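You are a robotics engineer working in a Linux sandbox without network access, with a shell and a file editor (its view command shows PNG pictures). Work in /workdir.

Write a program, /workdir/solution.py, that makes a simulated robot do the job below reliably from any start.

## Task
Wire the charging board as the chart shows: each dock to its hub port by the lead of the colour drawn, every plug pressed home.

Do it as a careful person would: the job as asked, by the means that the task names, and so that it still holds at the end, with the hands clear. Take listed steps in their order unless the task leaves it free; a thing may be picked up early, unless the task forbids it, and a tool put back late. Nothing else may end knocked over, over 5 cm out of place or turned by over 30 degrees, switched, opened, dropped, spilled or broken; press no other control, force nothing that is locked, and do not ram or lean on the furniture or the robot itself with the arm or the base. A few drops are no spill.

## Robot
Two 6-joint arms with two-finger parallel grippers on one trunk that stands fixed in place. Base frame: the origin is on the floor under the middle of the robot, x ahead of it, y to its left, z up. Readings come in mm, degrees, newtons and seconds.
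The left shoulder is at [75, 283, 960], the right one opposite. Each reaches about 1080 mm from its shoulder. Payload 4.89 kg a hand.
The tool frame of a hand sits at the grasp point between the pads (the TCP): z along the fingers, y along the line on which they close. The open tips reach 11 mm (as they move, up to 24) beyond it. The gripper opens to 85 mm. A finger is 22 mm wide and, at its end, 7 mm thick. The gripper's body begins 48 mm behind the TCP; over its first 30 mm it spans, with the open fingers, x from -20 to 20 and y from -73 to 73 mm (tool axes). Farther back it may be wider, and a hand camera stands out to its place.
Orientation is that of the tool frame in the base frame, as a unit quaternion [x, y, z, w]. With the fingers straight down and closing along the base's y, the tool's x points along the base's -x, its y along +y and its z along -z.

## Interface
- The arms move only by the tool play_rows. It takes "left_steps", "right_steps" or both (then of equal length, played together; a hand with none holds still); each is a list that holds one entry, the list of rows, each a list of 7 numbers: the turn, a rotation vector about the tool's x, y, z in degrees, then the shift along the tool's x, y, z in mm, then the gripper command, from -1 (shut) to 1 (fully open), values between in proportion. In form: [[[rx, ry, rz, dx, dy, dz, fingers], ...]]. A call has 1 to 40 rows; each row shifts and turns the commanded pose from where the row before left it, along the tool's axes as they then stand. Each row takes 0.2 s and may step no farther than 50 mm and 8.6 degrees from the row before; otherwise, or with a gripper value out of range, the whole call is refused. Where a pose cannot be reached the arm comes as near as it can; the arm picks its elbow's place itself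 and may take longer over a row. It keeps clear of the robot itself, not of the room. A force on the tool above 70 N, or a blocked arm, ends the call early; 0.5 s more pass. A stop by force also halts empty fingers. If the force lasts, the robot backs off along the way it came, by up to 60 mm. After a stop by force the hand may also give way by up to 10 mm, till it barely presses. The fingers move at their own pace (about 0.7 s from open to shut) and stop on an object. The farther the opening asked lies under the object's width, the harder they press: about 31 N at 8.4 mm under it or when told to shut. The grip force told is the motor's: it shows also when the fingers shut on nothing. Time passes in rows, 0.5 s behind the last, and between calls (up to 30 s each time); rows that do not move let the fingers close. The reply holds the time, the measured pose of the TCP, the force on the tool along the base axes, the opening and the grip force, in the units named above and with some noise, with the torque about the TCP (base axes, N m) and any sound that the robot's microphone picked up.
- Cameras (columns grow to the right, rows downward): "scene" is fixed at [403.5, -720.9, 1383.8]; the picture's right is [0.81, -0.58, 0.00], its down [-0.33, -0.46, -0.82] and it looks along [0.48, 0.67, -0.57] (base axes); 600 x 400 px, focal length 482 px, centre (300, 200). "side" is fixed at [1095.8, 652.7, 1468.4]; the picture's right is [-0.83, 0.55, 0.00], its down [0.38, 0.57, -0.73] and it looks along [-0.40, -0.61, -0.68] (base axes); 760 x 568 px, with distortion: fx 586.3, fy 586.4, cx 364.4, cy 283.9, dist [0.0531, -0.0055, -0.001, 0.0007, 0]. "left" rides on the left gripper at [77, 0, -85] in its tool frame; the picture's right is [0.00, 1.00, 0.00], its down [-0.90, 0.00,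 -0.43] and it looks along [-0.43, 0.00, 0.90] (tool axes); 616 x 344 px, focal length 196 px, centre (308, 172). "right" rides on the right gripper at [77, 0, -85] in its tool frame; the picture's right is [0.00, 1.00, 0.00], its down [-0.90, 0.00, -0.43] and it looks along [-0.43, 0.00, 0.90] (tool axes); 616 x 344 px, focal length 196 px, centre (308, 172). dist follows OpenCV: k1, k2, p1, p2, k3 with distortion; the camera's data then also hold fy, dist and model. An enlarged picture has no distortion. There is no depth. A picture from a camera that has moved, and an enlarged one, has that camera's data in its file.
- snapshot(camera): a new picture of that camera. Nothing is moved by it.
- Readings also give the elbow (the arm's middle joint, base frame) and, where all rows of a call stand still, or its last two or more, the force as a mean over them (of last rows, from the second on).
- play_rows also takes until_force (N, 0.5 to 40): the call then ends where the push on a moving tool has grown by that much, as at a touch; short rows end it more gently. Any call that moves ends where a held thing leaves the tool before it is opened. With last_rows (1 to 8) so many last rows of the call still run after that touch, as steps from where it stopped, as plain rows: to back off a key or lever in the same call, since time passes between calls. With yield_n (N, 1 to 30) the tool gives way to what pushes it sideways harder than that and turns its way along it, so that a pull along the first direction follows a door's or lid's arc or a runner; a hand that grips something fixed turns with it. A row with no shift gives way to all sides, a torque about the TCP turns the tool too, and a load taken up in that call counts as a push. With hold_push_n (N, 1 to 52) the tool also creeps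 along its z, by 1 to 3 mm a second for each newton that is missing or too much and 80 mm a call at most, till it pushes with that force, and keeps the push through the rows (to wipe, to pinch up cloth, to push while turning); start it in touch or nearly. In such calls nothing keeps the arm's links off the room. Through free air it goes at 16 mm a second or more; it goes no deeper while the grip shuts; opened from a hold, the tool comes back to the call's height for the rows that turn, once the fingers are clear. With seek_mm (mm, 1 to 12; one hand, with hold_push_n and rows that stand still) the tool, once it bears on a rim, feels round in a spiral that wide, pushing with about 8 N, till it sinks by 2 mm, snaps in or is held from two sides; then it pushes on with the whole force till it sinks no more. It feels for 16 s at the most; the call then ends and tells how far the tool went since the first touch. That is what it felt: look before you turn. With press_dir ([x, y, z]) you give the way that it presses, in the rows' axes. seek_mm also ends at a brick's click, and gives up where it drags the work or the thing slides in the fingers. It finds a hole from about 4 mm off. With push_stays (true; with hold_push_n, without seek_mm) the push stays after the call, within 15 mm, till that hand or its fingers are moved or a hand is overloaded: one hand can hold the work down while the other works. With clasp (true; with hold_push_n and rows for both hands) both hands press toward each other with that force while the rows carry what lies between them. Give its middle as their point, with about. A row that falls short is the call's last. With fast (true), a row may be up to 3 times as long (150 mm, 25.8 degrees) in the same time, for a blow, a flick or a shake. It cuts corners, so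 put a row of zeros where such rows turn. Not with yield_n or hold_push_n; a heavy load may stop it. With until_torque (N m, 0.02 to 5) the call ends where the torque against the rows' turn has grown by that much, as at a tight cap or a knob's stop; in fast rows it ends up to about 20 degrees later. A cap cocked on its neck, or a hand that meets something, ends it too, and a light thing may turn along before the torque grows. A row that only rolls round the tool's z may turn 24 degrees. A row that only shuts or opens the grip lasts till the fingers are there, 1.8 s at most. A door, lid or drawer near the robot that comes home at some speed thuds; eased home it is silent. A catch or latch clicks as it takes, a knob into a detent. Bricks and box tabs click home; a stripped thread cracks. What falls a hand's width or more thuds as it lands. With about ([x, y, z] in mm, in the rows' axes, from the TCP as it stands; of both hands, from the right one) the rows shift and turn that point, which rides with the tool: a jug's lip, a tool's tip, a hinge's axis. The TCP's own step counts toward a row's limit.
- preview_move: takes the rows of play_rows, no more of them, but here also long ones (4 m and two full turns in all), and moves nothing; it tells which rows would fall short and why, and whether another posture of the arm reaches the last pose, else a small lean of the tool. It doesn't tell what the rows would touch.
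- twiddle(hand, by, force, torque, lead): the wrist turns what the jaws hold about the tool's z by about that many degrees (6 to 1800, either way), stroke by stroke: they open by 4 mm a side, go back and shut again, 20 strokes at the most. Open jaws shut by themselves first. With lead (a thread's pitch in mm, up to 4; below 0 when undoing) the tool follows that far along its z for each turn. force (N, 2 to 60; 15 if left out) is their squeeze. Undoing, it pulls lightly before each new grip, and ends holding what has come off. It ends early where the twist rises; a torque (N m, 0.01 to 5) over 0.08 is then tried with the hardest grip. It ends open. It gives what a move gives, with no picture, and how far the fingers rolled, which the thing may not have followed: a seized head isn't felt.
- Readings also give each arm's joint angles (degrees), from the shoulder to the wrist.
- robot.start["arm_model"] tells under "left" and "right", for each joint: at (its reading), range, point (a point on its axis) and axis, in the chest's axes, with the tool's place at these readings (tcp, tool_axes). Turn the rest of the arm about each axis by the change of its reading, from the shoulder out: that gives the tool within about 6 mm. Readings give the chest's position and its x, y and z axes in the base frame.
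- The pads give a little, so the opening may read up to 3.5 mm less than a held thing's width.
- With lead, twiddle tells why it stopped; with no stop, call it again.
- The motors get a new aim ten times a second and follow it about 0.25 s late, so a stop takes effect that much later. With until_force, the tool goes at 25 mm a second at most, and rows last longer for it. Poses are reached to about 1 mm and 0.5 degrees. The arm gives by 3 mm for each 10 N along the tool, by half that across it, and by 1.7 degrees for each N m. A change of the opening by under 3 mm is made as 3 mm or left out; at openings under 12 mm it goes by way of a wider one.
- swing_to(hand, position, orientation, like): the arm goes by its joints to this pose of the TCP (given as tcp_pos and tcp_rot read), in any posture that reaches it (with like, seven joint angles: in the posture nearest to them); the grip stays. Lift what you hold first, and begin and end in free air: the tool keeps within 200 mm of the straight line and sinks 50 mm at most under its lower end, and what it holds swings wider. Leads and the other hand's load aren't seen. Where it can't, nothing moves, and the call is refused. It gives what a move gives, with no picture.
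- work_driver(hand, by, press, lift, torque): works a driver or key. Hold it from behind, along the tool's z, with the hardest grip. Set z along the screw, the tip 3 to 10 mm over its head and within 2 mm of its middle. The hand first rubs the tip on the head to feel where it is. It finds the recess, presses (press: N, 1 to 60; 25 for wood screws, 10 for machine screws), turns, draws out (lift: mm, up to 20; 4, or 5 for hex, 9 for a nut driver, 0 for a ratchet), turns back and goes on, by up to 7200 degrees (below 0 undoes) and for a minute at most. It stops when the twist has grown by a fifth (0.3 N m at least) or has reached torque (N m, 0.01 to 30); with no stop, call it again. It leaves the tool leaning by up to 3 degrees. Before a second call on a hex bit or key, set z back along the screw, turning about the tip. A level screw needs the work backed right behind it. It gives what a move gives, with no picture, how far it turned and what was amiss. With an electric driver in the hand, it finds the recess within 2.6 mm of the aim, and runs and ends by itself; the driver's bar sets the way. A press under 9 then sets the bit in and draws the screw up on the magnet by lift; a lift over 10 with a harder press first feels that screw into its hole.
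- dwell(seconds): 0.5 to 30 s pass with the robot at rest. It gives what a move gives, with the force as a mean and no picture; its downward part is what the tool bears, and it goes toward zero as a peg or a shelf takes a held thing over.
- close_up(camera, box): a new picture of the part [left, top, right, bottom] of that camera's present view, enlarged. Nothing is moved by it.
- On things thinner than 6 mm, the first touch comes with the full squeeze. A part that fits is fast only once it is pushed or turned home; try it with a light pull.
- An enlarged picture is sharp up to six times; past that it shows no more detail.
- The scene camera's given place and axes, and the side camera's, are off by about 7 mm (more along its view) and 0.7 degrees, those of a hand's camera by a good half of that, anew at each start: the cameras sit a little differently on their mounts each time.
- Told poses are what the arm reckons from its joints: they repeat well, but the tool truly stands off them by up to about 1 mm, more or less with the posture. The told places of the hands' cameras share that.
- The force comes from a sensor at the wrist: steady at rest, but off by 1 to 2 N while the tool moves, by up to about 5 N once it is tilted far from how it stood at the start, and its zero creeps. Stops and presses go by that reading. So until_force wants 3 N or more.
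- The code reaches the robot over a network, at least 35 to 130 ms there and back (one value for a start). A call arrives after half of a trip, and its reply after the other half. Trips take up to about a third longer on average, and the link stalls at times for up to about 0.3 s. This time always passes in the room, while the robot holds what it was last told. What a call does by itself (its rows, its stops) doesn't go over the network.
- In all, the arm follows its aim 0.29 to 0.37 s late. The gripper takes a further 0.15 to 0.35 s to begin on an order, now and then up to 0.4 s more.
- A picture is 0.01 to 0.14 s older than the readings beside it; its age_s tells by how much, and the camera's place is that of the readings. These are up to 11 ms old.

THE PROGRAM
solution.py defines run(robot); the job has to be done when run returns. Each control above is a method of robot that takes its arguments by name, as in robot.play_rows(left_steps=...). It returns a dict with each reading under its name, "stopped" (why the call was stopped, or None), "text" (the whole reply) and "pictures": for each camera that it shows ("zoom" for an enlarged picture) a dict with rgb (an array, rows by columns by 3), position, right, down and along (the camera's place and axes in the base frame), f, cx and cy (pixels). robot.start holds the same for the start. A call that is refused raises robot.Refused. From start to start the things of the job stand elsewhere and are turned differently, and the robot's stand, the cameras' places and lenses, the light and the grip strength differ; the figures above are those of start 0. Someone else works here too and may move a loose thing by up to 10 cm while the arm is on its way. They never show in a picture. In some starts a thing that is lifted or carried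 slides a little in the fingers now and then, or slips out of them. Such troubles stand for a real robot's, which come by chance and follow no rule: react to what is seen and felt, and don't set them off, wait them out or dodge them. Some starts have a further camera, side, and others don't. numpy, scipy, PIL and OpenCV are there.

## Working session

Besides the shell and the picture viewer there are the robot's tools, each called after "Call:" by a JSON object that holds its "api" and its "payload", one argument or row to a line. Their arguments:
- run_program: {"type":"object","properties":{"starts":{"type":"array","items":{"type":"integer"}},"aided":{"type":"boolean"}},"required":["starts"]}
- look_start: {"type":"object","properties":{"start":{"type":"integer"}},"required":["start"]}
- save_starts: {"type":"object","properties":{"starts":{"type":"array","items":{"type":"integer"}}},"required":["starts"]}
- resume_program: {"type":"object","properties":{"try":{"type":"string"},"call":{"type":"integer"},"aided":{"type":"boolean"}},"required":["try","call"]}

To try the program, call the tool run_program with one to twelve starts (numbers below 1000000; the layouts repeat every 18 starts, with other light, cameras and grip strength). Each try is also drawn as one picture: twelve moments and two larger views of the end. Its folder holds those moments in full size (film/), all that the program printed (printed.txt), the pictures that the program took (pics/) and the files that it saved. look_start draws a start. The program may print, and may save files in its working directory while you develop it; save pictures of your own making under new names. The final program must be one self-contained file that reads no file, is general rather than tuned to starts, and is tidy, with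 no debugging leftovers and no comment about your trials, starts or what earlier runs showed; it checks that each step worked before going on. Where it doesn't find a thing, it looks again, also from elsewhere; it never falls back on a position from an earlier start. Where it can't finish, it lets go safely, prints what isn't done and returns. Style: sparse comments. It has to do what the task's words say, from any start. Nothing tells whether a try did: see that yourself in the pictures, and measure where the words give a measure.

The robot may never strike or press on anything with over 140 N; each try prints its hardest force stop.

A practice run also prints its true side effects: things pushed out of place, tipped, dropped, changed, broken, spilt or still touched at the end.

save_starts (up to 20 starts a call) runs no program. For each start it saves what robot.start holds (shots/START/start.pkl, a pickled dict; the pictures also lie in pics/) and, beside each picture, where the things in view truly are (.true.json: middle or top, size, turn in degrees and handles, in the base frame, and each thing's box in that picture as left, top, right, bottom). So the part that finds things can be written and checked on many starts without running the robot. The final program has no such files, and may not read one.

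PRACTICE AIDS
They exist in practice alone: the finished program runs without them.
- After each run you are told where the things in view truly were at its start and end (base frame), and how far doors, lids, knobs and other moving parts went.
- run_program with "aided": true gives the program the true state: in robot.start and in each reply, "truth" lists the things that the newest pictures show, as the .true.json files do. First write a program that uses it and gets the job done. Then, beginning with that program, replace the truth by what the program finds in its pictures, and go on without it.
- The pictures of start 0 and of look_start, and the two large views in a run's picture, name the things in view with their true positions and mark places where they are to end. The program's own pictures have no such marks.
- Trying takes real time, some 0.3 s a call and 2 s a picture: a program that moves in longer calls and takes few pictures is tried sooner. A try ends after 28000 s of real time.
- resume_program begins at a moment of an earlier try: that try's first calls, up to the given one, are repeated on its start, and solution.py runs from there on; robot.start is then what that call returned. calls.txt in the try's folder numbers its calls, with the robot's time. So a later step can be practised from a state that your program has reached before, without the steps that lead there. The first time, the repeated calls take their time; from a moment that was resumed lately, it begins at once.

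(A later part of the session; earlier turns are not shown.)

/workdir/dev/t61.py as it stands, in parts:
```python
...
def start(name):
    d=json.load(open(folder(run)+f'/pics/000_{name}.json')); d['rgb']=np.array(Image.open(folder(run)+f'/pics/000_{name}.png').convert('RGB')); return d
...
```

View /tmp/last507.png

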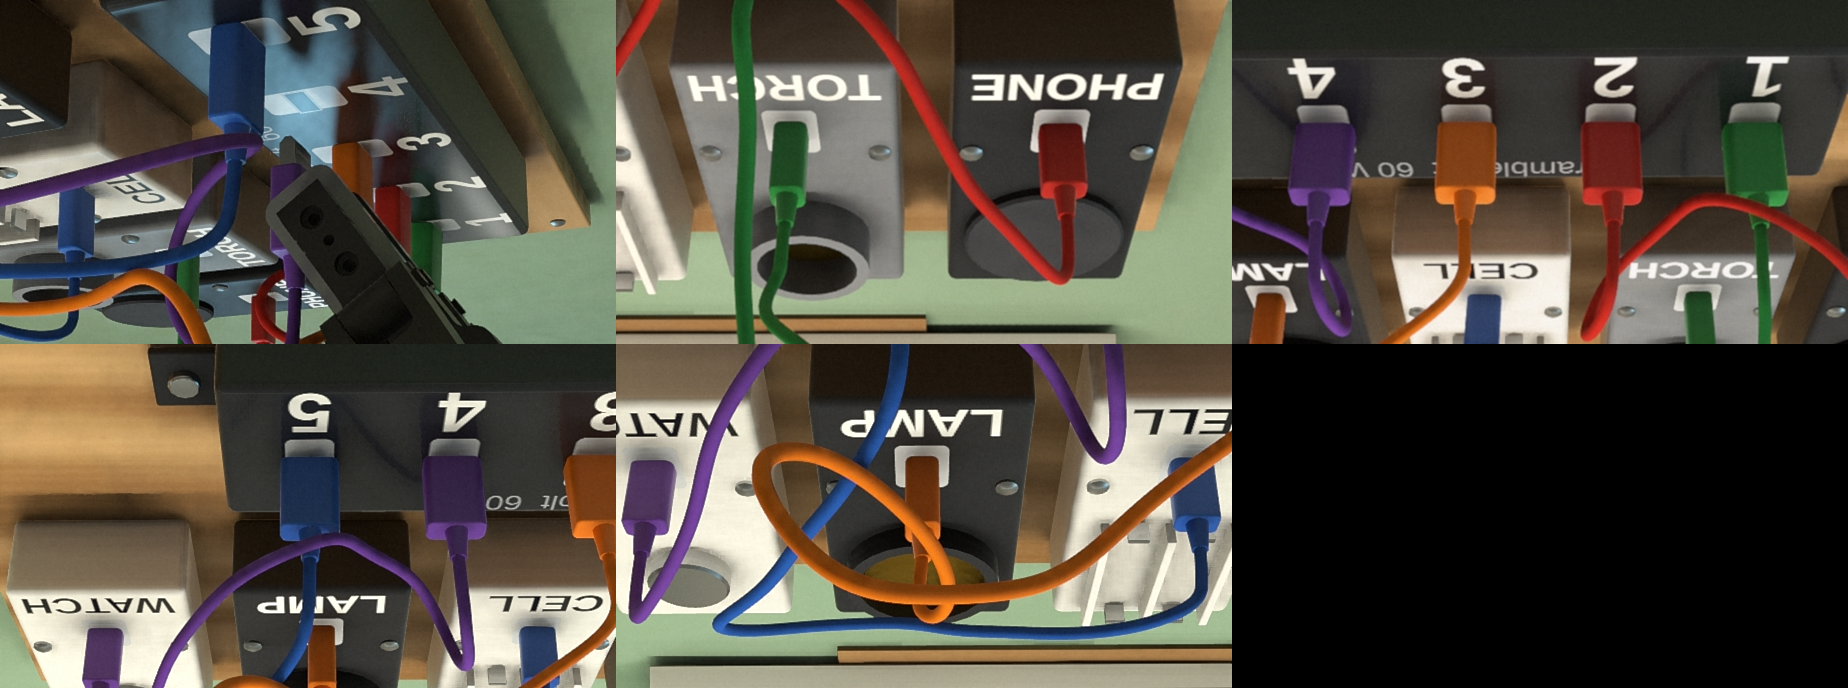

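```bash
cd /workdir && cat > solution.py <<'E'
def run(robot):
    print(robot.start["text"][:1500])
    for cam in ("scene", "left", "right"):
        r = robot.snapshot(camera=cam)
        t = r.get("truth")
        print(cam, type(t))
        for x in (t if isinstance(t, list) else [t]):
            if "plug" in str(x):
                print("  ", x)
E
```

```text
(no output)
```

Call:
{"api": "resume_program", "payload": {
  "try": "052_start507",
  "call": 287,
  "aided": true
}}

```text
start 507: the program ran to its end; ended at 711 s after 3 calls; force stops 0; side effects: none; picture: runs/053_start507/film.png
truly, at the start (base frame, mm): red lead middle [601.0, -283.0, 742.0]; red plug middle [602.0, -186.0, 744.0], turned -13.0 degrees; red plug middle [643.0, -196.0, 744.0], turned -13.0 degrees; green lead middle [596.0, 408.0, 742.0]; green plug middle [635.0, 318.0, 744.0], turned -144.0 degrees; green plug middle [669.0, 342.0, 745.0], turned -144.0 degrees; blue lead middle [690.0, -281.0, 742.0]; blue plug middle [728.0, -191.0, 744.0], turned -36.0 degrees; blue plug middle [762.0, -216.0, 744.0], turned -36.0 degrees; orange lead middle [988.0, 393.0, 742.0]; orange plug middle [917.0, 326.0, 744.0], turned 145.0 degrees; orange plug middle [951.0, 302.0, 745.0], turned 145.0 degrees; purple lead middle [775.0, 376.0, 742.0]; purple plug middle [800.0, 281.0, 744.0], turned -153.0 degrees; purple plug middle [837.0, 301.0, 744.0], turned -153.0 degrees
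truly, at the end (base frame, mm): red lead middle [751.0, 130.0, 826.0]; red plug middle [714.0, 82.0, 796.0], turned 89.0 degrees; red plug middle [815.0, 200.0, 796.0], turned 89.0 degrees; green lead middle [767.0, 131.0, 879.0]; green plug middle [715.0, 124.0, 796.0], turned -90.0 degrees; green plug middle [815.0, 120.0, 796.0], turned 0.0 degrees; blue lead middle [797.0, -45.0, 835.0]; blue plug middle [714.0, -44.0, 796.0], turned 90.0 degrees; blue plug middle [814.0, 40.0, 797.0], turned -91.0 degrees; orange lead middle [741.0, -27.0, 855.0]; orange plug middle [714.0, 40.0, 796.0], turned 90.0 degrees; orange plug middle [815.0, -40.0, 796.0], turned 0.0 degrees; purple lead middle [748.0, -54.0, 827.0]; purple plug middle [714.0, -2.0, 796.0], turned 90.0 degrees; purple plug middle [815.0, -121.0, 796.0], turned 91.0 degrees
.0, 124.0, 796.0], 'size': [17.0, 9.0, 42.0], 'yaw': -90.0, 'tilt': 3, 'foot_top_z': [775.0, 817.0]}
   {'name': 'green plug', 'centre': [815.0, 120.0, 796.0], 'size': [11.0, 10.0, 42.0], 'yaw': 0.0, 'tilt': 0, 'foot_top_z': [775.0, 817.0]}
   {'name': 'blue plug', 'centre': [714.0, -44.0, 796.0], 'size': [17.0, 9.0, 42.0], 'yaw': 90.0, 'tilt': 1, 'foot_top_z': [775.0, 817.0]}
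   {'name': 'blue plug', 'centre': [814.0, 40.0, 797.0], 'size': [13.0, 8.0, 38.0], 'yaw': -91.0, 'tilt': 3, 'foot_top_z': [778.0, 816.0]}
   {'name': 'orange plug', 'centre': [714.0, 40.0, 796.0], 'size': [17.0, 9.0, 42.0], 'yaw': 90.0, 'tilt': 1, 'foot_top_z': [775.0, 817.0]}
   {'name': 'orange plug', 'centre': [815.0, -40.0, 796.0], 'size': [11.0, 10.0, 42.0], 'yaw': 0.0, 'tilt': 0, 'foot_top_z': [774.0, 817.0]}
   {'name': 'purple plug', 'centre': [714.0, -2.0, 796.0], 'size': [17.0, 9.0, 42.0], 'yaw': 90.0, 'tilt': 0, 'foot_top_z': [775.0, 817.0]}
   {'name': 'purple plug', 'centre': [815.0, -121.0, 796.0], 'size': [13.0, 8.0, 38.0], 'yaw': 91.0, 'tilt': 1, 'foot_top_z': [778.0, 815.0]}
right <class 'list'>
   {'name': 'red plug', 'centre': [714.0, 82.0, 796.0], 'size': [17.0, 9.0, 42.0], 'yaw': 89.0, 'tilt': 1, 'foot_top_z': [775.0, 817.0]}
   {'name': 'red plug', 'centre': [815.0, 200.0, 796.0], 'size': [13.0, 8.0, 38.0], 'yaw': 89.0, 'tilt': 0, 'foot_top_z': [777.0, 815.0]}
   {'name': 'green plug', 'centre': [715.0, 124.0, 796.0], 'size': [17.0, 9.0, 42.0], 'yaw': -90.0, 'tilt': 3, 'foot_top_z': [775.0, 817.0]}
   {'name': 'green plug', 'centre': [815.0, 120.0, 796.0], 'size': [11.0, 10.0, 42.0], 'yaw': 0.0, 'tilt': 0, 'foot_top_z': [775.0, 817.0]}
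   {'name': 'blue plug', 'centre': [714.0, -44.0, 796.0], 'size': [17.0, 9.0, 42.0], 'yaw': 90.0, 'tilt': 1, 'foot_top_z': [775.0, 817.0]}
   {'name': 'blue plug', 'centre': [814.0, 40.0, 797.0], 'size': [13.0, 8.0, 38.0], 'yaw': -91.0, 'tilt': 3, 'foot_top_z': [778.0, 816.0]}
   {'name': 'orange plug', 'centre': [714.0, 40.0, 796.0], 'size': [17.0, 9.0, 42.0], 'yaw': 90.0, 'tilt': 1, 'foot_top_z': [775.0, 817.0]}
   {'name': 'orange plug', 'centre': [815.0, -40.0, 796.0], 'size': [11.0, 10.0, 42.0], 'yaw': 0.0, 'tilt': 0, 'foot_top_z': [774.0, 817.0]}
   {'name': 'purple plug', 'centre': [714.0, -2.0, 796.0], 'size': [17.0, 9.0, 42.0], 'yaw': 90.0, 'tilt': 0, 'foot_top_z': [775.0, 817.0]}
   {'name': 'purple plug', 'centre': [815.0, -121.0, 796.0], 'size': [13.0, 8.0, 38.0], 'yaw': 91.0, 'tilt': 1, 'foot_top_z': [778.0, 815.0]}
```

```bash
cd /workdir && cp dev/final_052.py solution.py && cmp solution.py runs/052_start507/solution.py && echo restored && for s in 511 512 513 518; do echo "== $s"; grep -v "^chart" runs/052_start$s/printed.txt; tail -1 runs/052_start$s/calls.txt; done; grep -n "thud\|sounds" solution.py
```

```text
restored
== 511
the blue plug needs a new grip
the loose blue plug hangs the wrong way round
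the blue plug is not where it was
all leads are home
409 1000.9 s play_rows
== 512
the fingers have closed to 0.0 mm, not on the orange plug
all leads are home
284 669.7 s play_rows
== 513
the fingers have met something
the green plug needs a new grip
all leads are home
342 795.5 s play_rows
== 518
the blue plug needs a new grip
the loose blue plug hangs the wrong way round
the green plug is not where it was
the purple plug needs a new grip
all leads are home
446 1090.0 s play_rows
606:        self.sounds = set()
635:            self.sounds |= {sound for sound in ("snap", "pop") if "heard" in line and sound in line}
1454:        self.sounds.discard("snap")
1488:        if "snap" in self.sounds:
1532:        self.sounds.discard("pop")
1606:            if "pop" in self.sounds:
1608:        self.sounds.clear()
1619:            if "pop" in self.sounds or all(lead.done for lead in self.leads):
```

```bash
cd /workdir && sed -n 905,960p solution.py; sed -n 1137,1408p solution.py
```

```text
    @property
    def fit_to_press(self):
        rear = place(self.grip, [5 - self.kind.length / 2, 0, 0])
        return (self.fit_to_start and 16 < self.slant and (self.slant < 46 or self.kind == HUB_PLUG)
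                and self.overhang < -0.5 and rear[2] < TIP + 1 and abs(rear[0]) < 12)


def grasp(kind, slant, lying=False):
    """The tool's pose in the plug frame, with the fingers just behind the front of the body."""
    sin, cos = np.sin(np.radians(slant)), np.cos(np.radians(slant))
    height = 11 * abs(cos) - kind.thick / 2 if lying else 3 - 11 * cos
    edge = np.array([kind.length / 2 - 3.8 - 11 * sin, 0, height])
    return frame([sin, 0, cos], -Y, edge - TIP * np.array([cos, 0, -sin]))


def edgewise(kind):
    return kind._replace(width=kind.thick, thick=kind.width)


def rolls(kind, plug):
    """The four ways to call a plug's sides width and thickness."""
    return [(edgewise(kind) if roll % 180 else kind, plug @ turn(X, roll)) for roll in (0, 180, 90, 270)]


def straightened(plug, share):
    """The pose turned part of the way toward hanging straight down."""
    return frame((1 - share) * plug[:3, 0] - share * Z, plug[:3, 1], plug[:3, 3])


def unrolled(plug):
    return frame(plug[:3, 0], np.cross(Z, plug[:3, 0]), plug[:3, 3])


def seat(arm, end, yaw=0):
    """The pose of a plug that is home, as the arm reckons it."""
    return arm.board @ shift(end.socket + end.kind.length / 2 * Z) @ turn(Z, yaw) @ frame(-Z, -Y)


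def attempt(action, *arguments):
    try:
        action(*arguments)
    except (Setback, np.linalg.LinAlgError, cv2.error) as setback:
        print(setback)
        return False
    return True


class Job(Cell):
    def __init__(self, robot):
        super().__init__(robot)
        self.board_views = []
        self.leads = []

    # ------------------------------------------------------------ board and chart

    # ------------------------------------------------------------ taking plugs

    def lying_grasps(self, arm, lead, seen, top):
        """The ways to take a lying plug; those that were tried before cost more."""
        kind, plug = max(rolls(seen.kind, seen.pose), key=lambda option: option[1][2, 2])
        end, level, flat = lead.end_with(seen.kind), unrolled(plug), abs(plug[2, 1]) < 0.26
        plug = level if flat else plug
        heights = top.heights(top.scale(plug[:3, 3]))
        breadth = np.ptp(place(inv(level) @ plug, plug_parts(kind)[0])[:, 1])
        base = (3 * (end is lead.dock) + self.share_cost(arm, lead, end, kind) / 3 + 40 * max(0.75 - seen.score, 0)
                + 12 * sum(tried is end for tried, _ in lead.picks))
        for slant, skew, extra in itertools.product((35, 42, 50, 62, 76, 90, 110), (0, -8, 8), (12, 6)):
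            offset = turn(Z, skew) @ grasp(kind, slant, lying=True)
            opening = breadth + extra + abs(skew) / 4
            gaps = [self.gap({arm: shift(up * Z) @ level @ offset}, opening) for up in (3, 30, 110)]
            if min(gaps) > 0.7 and abs(angles(level @ offset)[0]) < 165:
                tips = place(level @ offset, finger_tips(opening))
                up = tips[:, 2] - tips[:, 2].min()
                crowded = (sample(heights, top.project(tips)[None])[0] > up + 1)[up < 9].mean()
                if crowded > 0.1:
                    continue
                good = Hold(lead, end, kind, inv(offset)).fit_to_start and (flat or seen.kind == ROUND_PLUG)
                cost = (base + abs(slant - SLANT) / 10 + abs(skew) / 4 + (12 - extra) / 4 + 10 * (not good)
                        + 300 * crowded + 3 * max(2.5 - gaps[0], 0) + 6 * lead.picks.count((end, slant)))
                yield Pick(cost, end, slant, kind, plug, offset, opening)

    def plan_pick(self, arm, lead):
        top = self.look(arm, lead.spot, 60)
        stances = [(-35 * arm.side, 25), (0, 25), (35 * arm.side, 22), (-90 * arm.side, -58), (0, 42)]
        for tool in self.viewpoints(arm, lead.spot, stances, 210):
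            if parallax((tool @ arm.camera)[:3, 3], top.eye, lead.spot) > 26:
                self.bring(arm, tool)
                views = [top, self.look(arm, lead.spot, 55)]
                plugs = find_plugs(views, lead.colour, [end.kind for end in lead.ends], lead.spot, 90)
                picks = [pick for seen in plugs for pick in self.lying_grasps(arm, lead, seen, top)]
                if picks:
                    return min(picks, key=lambda pick: pick.cost)

    def pick_up(self, lead):
        arm = self.search(lead)
        lead.tries += 1
        pick = self.plan_pick(arm, lead) if lead.tries % 3 else None
        if pick is None:
            return self.stir(lead)
        lead.picks.append((pick.end, pick.slant))
        arm.spread = pick.opening
        self.bring(arm, shift(25 * Z) @ unrolled(pick.plug) @ pick.offset)
        plug = self.confirm(arm, lead, pick.kind, pick.plug, LYING)
        goal = unrolled(plug) @ pick.offset
        touched = self.push(arm, 16.5, 4, self.lower(arm, goal, TIP * Z, [14]))
        above = (arm.tool - goal)[2, 3]
        if above > 2.5:
            touched = self.push(arm, above + 2.5, 5)
            above = (arm.tool - goal)[2, 3]
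        if above > pick.kind.thick / 2:
            self.glide(arm, shift(30 * Z) @ arm.aim)
            raise Setback("the fingers have met something")
        if touched and abs(above) < 2.5:
            plug = shift(above * Z) @ plug
        self.close_on(arm, lead, pick.end, pick.kind, plug, PICKED)
        self.hoist(arm)

    def plan_pinch(self, arm, lead):
        """A tool pose around a free stretch of the cord, on the table if possible."""
        view = self.look(arm, lead.spot, 130)
        for level in LEVELS:
            centre = np.append(lead.spot[:2], self.board[2, 3] + level + CORD.thick / 2)
            stretches = free_stretches(view, lead.colour, centre)
            for stretch in sorted(stretches, key=lambda stretch: abs(norm(stretch[:3, 3] - centre) - 70)):
                for yaw in (0, 180):
                    tool = stretch @ shift((TIP - CORD.thick / 2) * Z) @ leaning(yaw, 0)
                    if abs(angles(tool)[0]) < 110 and 1 < self.gap({arm: shift(3 * Z) @ tool}, 20) < 6:
                        return tool
        raise Setback(f"no way to take the {lead.colour} lead")

    def stir(self, lead):
        """Brush over the cord to topple a loop that stands on edge; if that was tried, lay the lead out anew."""
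        arm = self.overhead(lead.spot, 260)
        goal = self.plan_pinch(arm, lead)
        arm.spread = 20
        self.bring(arm, shift(30 * Z) @ goal)
        lead.stirs += 1
        over = shift(8 * Z) @ goal
        aside = max((over @ shift(55 * sign * Y) for sign in (1, -1)), key=lambda tool: self.gap({arm: tool}))
        if lead.stirs % 2 and not self.in_the_way(lead) and self.gap({arm: aside}) > 5:
            return self.glide(arm, over, aside, shift(50 * Z) @ aside, step=12)
        self.push(arm, 17, 4, self.lower(arm, goal, TIP * Z, [14]))
        self.grip(arm, 0)
        if not 0.9 < arm.opening < 8:
            self.grip(arm, 24)
            self.glide(arm, shift(40 * Z) @ arm.aim)
            raise Setback(f"the fingers have missed the {lead.colour} cord")
        arm.hold = Hold(lead, lead.hub, CORD, frame(X, -Y, (TIP - CORD.thick / 2) * Z))
        self.lay_down(arm)

    def hoist(self, arm):
        """Lift the plug tip first, so that its cord rises steeply and slips out of any lead lying across it."""
        other, plug = self.other(arm), inv(self.board) @ arm.tool @ arm.hold.grip
        (x, y, z), behind = plug[:3, 3], place(plug, -60 * X)
        outs = (np.clip(abs(behind[1]), 340, 440), 340, 440) if abs(y) > BESIDE else (abs(y),)
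        for pitches, ahead, out, yaw in itertools.product(PITCHES, (120, 70, 20), outs, (90, 100, 110, 75)):
            top = np.array([ahead, np.sign(y) * out, TABLE + 420])
            middle = [0.5 * x + 0.3 * behind[0] + 0.2 * ahead, (y + top[1]) / 2, z + 150]
            way = [shift(30 * Z) @ arm.aim]
            for at, pitch in zip((middle, top), pitches):
                hand = leaning(-yaw * arm.side, arm.hold.slant - 90 - pitch) @ shift(-arm.hold.grip[:3, 3])
                way.append(shift(place(self.board, at)) @ hand)
            if all(self.gap({arm: tool, other: other.aim}) > 3 for tool in track(way, [10, 8])):
                self.glide(arm, *way, step=24)
                return self.wait(1)

    def confirm(self, arm, lead, kind, plug, *plays):
        """A last look, from just before the grasp."""
        view = self.look(arm, plug[:3, 3], 32)
        plug, score = max((refit([view], lead.colour, kind, plug, play) for play in plays), key=lambda fit: fit[1])
        if score < 0.45 or facing([view], lead.colour, kind, plug) < -0.3:
            raise Setback(f"the {lead.colour} plug is not where it was")
        return plug

    def close_on(self, arm, lead, end, kind, plug, play):
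        opening = arm.spread
        self.grip(arm, 0)
        measured = arm.opening
        grips = [(sides, inv(arm.tool) @ rolled) for sides, rolled in rolls(kind, plug)
                 if abs(measured - sides.width) < 2.2]
        if not grips:
            self.grip(arm, max(opening, measured + 6))
            self.glide(arm, arm.aim @ shift(-40 * Z))
            raise Setback(f"the fingers have closed to {measured} mm, not on the {lead.colour} plug")
        kind, grip = min(grips, key=lambda option: option[1][1, 1])
        arm.hold = Hold(lead, end, kind, frame(grip[:3, 0] * [1, 0, 1], -Y, grip[:3, 3] * [1, 0, 1]))
        arm.hold.askew = abs(measured - kind.width) > 1 and end.kind != ROUND_PLUG
        self.check_grip(arm, play)

    def check_grip(self, arm, play, views=None):
        """Measure how the plug sits in the fingers; False if the pictures don't show it."""
        hold = arm.hold
        plug = arm.tool @ hold.grip
        views = views or [self.look(arm, plug[:3, 3], 28)]
        plug, score = refit(views, hold.lead.colour, hold.kind, plug, play, arm.tool)
        hold.doubtful = score < 0.35
        if not hold.doubtful:
            hold.grip = inv(arm.tool) @ plug
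        return not hold.doubtful

    @property
    def handover(self):
        """Where a hanging plug is offered: over the hub, in easy reach of both arms."""
        return np.array([min(self.board[0, 3] + 20, 700), 0, self.board[2, 3] + OFFER])

    def hang_pose(self, arm, yaw=90):
        rise = np.radians(arm.hold.slant - SLANT)
        back = shift([-DROOP[0] * np.cos(rise), 0, DROOP[1] + 30 * np.sin(rise)])
        return (shift(self.handover) @ turn(Z, -yaw * arm.side) @ back @ leaning(0, SLANT - 90)
                @ shift(-arm.hold.grip[:3, 3]))

    def sight_hanging(self, holder, hang):
        """Hold the lead up and look at its loose plug from one side after another."""
        hold, lead, taker, views = holder.hold, holder.hold.lead, self.other(holder), []
        for yaw, distance, radius, height in HANGING_VIEWS:
            point = self.handover + height * Z
            stances = [(yaw * taker.side, lean) for lean in (54, 44, 34)]
            for tool in self.viewpoints(taker, point, stances, distance, {holder: hang})[:1]:
                if views:
                    self.travel({taker: tool}, {taker: LOW})
                else:
                    self.travel_both((holder, hang), (taker, tool), {holder: HIGH})
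                    self.wait(8)
                view = self.look(taker, point, radius)
                pairs = [[earlier, view] for earlier in views if parallax(earlier.eye, view.eye, point) > 26]
                plugs = [seen for pair in pairs for end in lead.ends
                         for seen in find_plugs(pair, lead.colour, [end.kind], point, 200)
                         if norm((seen.pose - holder.tool)[:3, 3]) > 70]
                if plugs:
                    return max(plugs, key=lambda seen: seen.score - 0.2 * (seen.kind == hold.end.kind))
                views.append(view)
        raise Setback(f"the loose {lead.colour} plug is not in sight")

    def offer(self, holder):
        """Let the loose plug hang at the place of handover, each time turned another way; returns how it is seen."""
        turned = self.hang_pose(holder, (90, 120, 150)[holder.hold.offers])
        holder.hold.offers += 1
        hang = turned if holder.reaches(turned) else self.hang_pose(holder)
        seen = self.sight_hanging(holder, hang)
        nearer = shift(self.handover - seen.pose[:3, 3]) @ hang
        if norm((nearer - hang)[:3, 3]) > 75 and holder.reaches(nearer):
            return self.sight_hanging(holder, nearer)
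        return seen

    def hanging_grasps(self, holder, end, seen):
        """The ways to take a hanging plug, with the hand more or less following its tilt."""
        taker = self.other(holder)
        most = min(25 / max(np.degrees(np.arccos(-seen.pose[2, 0])), 1), 1)
        for kind, plug in rolls(seen.kind, seen.pose):
            stance = self.stance(taker, end, kind)
            for upright in (0, most / 2, most):
                goal = straightened(plug, upright) @ grasp(kind, SLANT)
                way = (goal, straightened(plug, upright) @ shift([-20, 0, 70]) @ grasp(kind, SLANT))
                yaw, lean, roll = angles(goal) * [taker.side, 1, 1]
                if (stance.watch is not None and -45 < yaw < 135 and abs(roll) < 60
                        and all(self.gap({holder: holder.aim, taker: tool}) > 10 for tool in way)):
                    poor = not Hold(holder.hold.lead, end, kind, inv(goal) @ plug).fit_to_start
                    yield (stance.cost + self.crowding(goal) + 60 * upright + 100 * poor + abs(yaw - 80) / 10
                           + max(abs(yaw - 45) - 60, 0) + max(abs(roll) - 25, 0)), kind, plug, upright

    def take_hanging(self, holder):
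        hold, lead, taker = holder.hold, holder.hold.lead, self.other(holder)
        lead.spot = self.handover - (OFFER - TABLE) * Z
        taker.spread = lead.opposite(hold.end).kind.width + 26
        seen = self.offer(holder)
        end = lead.end_with(seen.kind)
        if end is hold.end:
            hold.end, hold.askew = lead.opposite(end), True
        options = list(self.hanging_grasps(holder, end, seen))
        if not options:
            raise Setback(f"the loose {lead.colour} plug hangs the wrong way round")
        _, kind, plug, upright = min(options, key=lambda option: option[0])
        offset = grasp(kind, SLANT)
        self.travel({taker: straightened(plug, upright) @ shift([-20, 0, 70]) @ offset}, {taker: LOW})
        self.glide(taker, straightened(plug, upright) @ shift([-20, 0, 25]) @ offset, step=20)
        plug = self.confirm(taker, lead, kind, plug, HANGING, TWISTED)
        goal = straightened(plug, upright) @ offset
        if self.gap({holder: holder.aim, taker: goal}, strain=3) < 0:
            raise Setback(f"the loose {lead.colour} plug has turned away")
        self.close_in(taker, goal, 12)
        self.close_on(taker, lead, end, kind, plug, LEVELLED)

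    def let_go(self, arm, rising=False):
        """Open and draw back; rising with level fingers slips them out of a loop that has sagged onto them."""
        width, arm.hold = arm.hold.kind.width, None
        self.grip(arm, width + 13)
        other, back = self.other(arm), arm.aim @ shift(-30 * Z)
        level = shift(place(back, TIP * Z) + 50 * Z) @ leaning(*angles(back) + [0, 25, 0]) @ shift(-TIP * Z)
        ways = [[back, level, level @ shift(-50 * Z)]] * rising + [[back, back @ shift(-more * Z)] for more in (60, 30)]
        free = (way for way in ways if all(self.gap({arm: tool, other: other.aim}) > 3 for tool in track(way, [4, 2])))
        self.glide(arm, *next(free, [back]), step=30)

    def holding_at(self, arm, outward, up, yaw, lean):
        """The pose that has the held plug beside or above the place of handover."""
        return (shift(self.handover + [0, -outward * arm.side, up]) @ leaning(yaw * arm.side, lean)
                @ shift(-arm.hold.grip[:3, 3]))

    def go_abreast(self):
        """From side by side the hands can go anywhere without winding the cord round themselves."""
        self.travel({arm: self.holding_at(arm, 95, 40, 45, SLANT) for arm in self.arms})

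    def let_hang(self, arm):
        """Give up a grip so that the plug hangs from the other hand."""
        keeper = self.other(arm)
        if keeper.aim[2, 3] < arm.aim[2, 3] + 200:
            self.go_abreast()
            lean = np.clip(arm.hold.slant, SLANT, 60)
            lowest = self.holding_at(arm, 0, 25 + abs(arm.hold.slant - lean) / 3, 60, lean)
            self.travel({keeper: self.hang_pose(keeper), arm: lowest})
        self.let_go(arm)

    def lay_down(self, arm):
        """Lay the lead out where there is room beside the board, the hanging plug first."""
        lead = arm.hold.lead
        if lead.loose:
            taken = [place(inv(self.board), other.spot) for other in self.leads
                     if other is not lead and not other.done and other.spot is not None]
            lanes = sorted((60, 0, 120, -60, 170), key=lambda x: -min(
                [90] + [abs(x - spot[0]) for spot in taken if spot[1] * arm.side < 0]))
            for x, yaw in itertools.product(lanes, (90, 65)):
                hand = leaning(-yaw * arm.side, np.clip(arm.hold.slant, SLANT, 90) - 90) @ shift(-arm.hold.grip[:3, 3])
                way = [shift(place(self.board, [x, -out * arm.side, TABLE + up])) @ hand
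                       for out, up in ((380, 380), (380, 320), (340, 150), (290, 60))]
                if all(self.gap({arm: tool}) > 10 for tool in way):
                    break
            self.bring(arm, way[0], HIGH)
            self.glide(arm, *way[1:], step=25)
```

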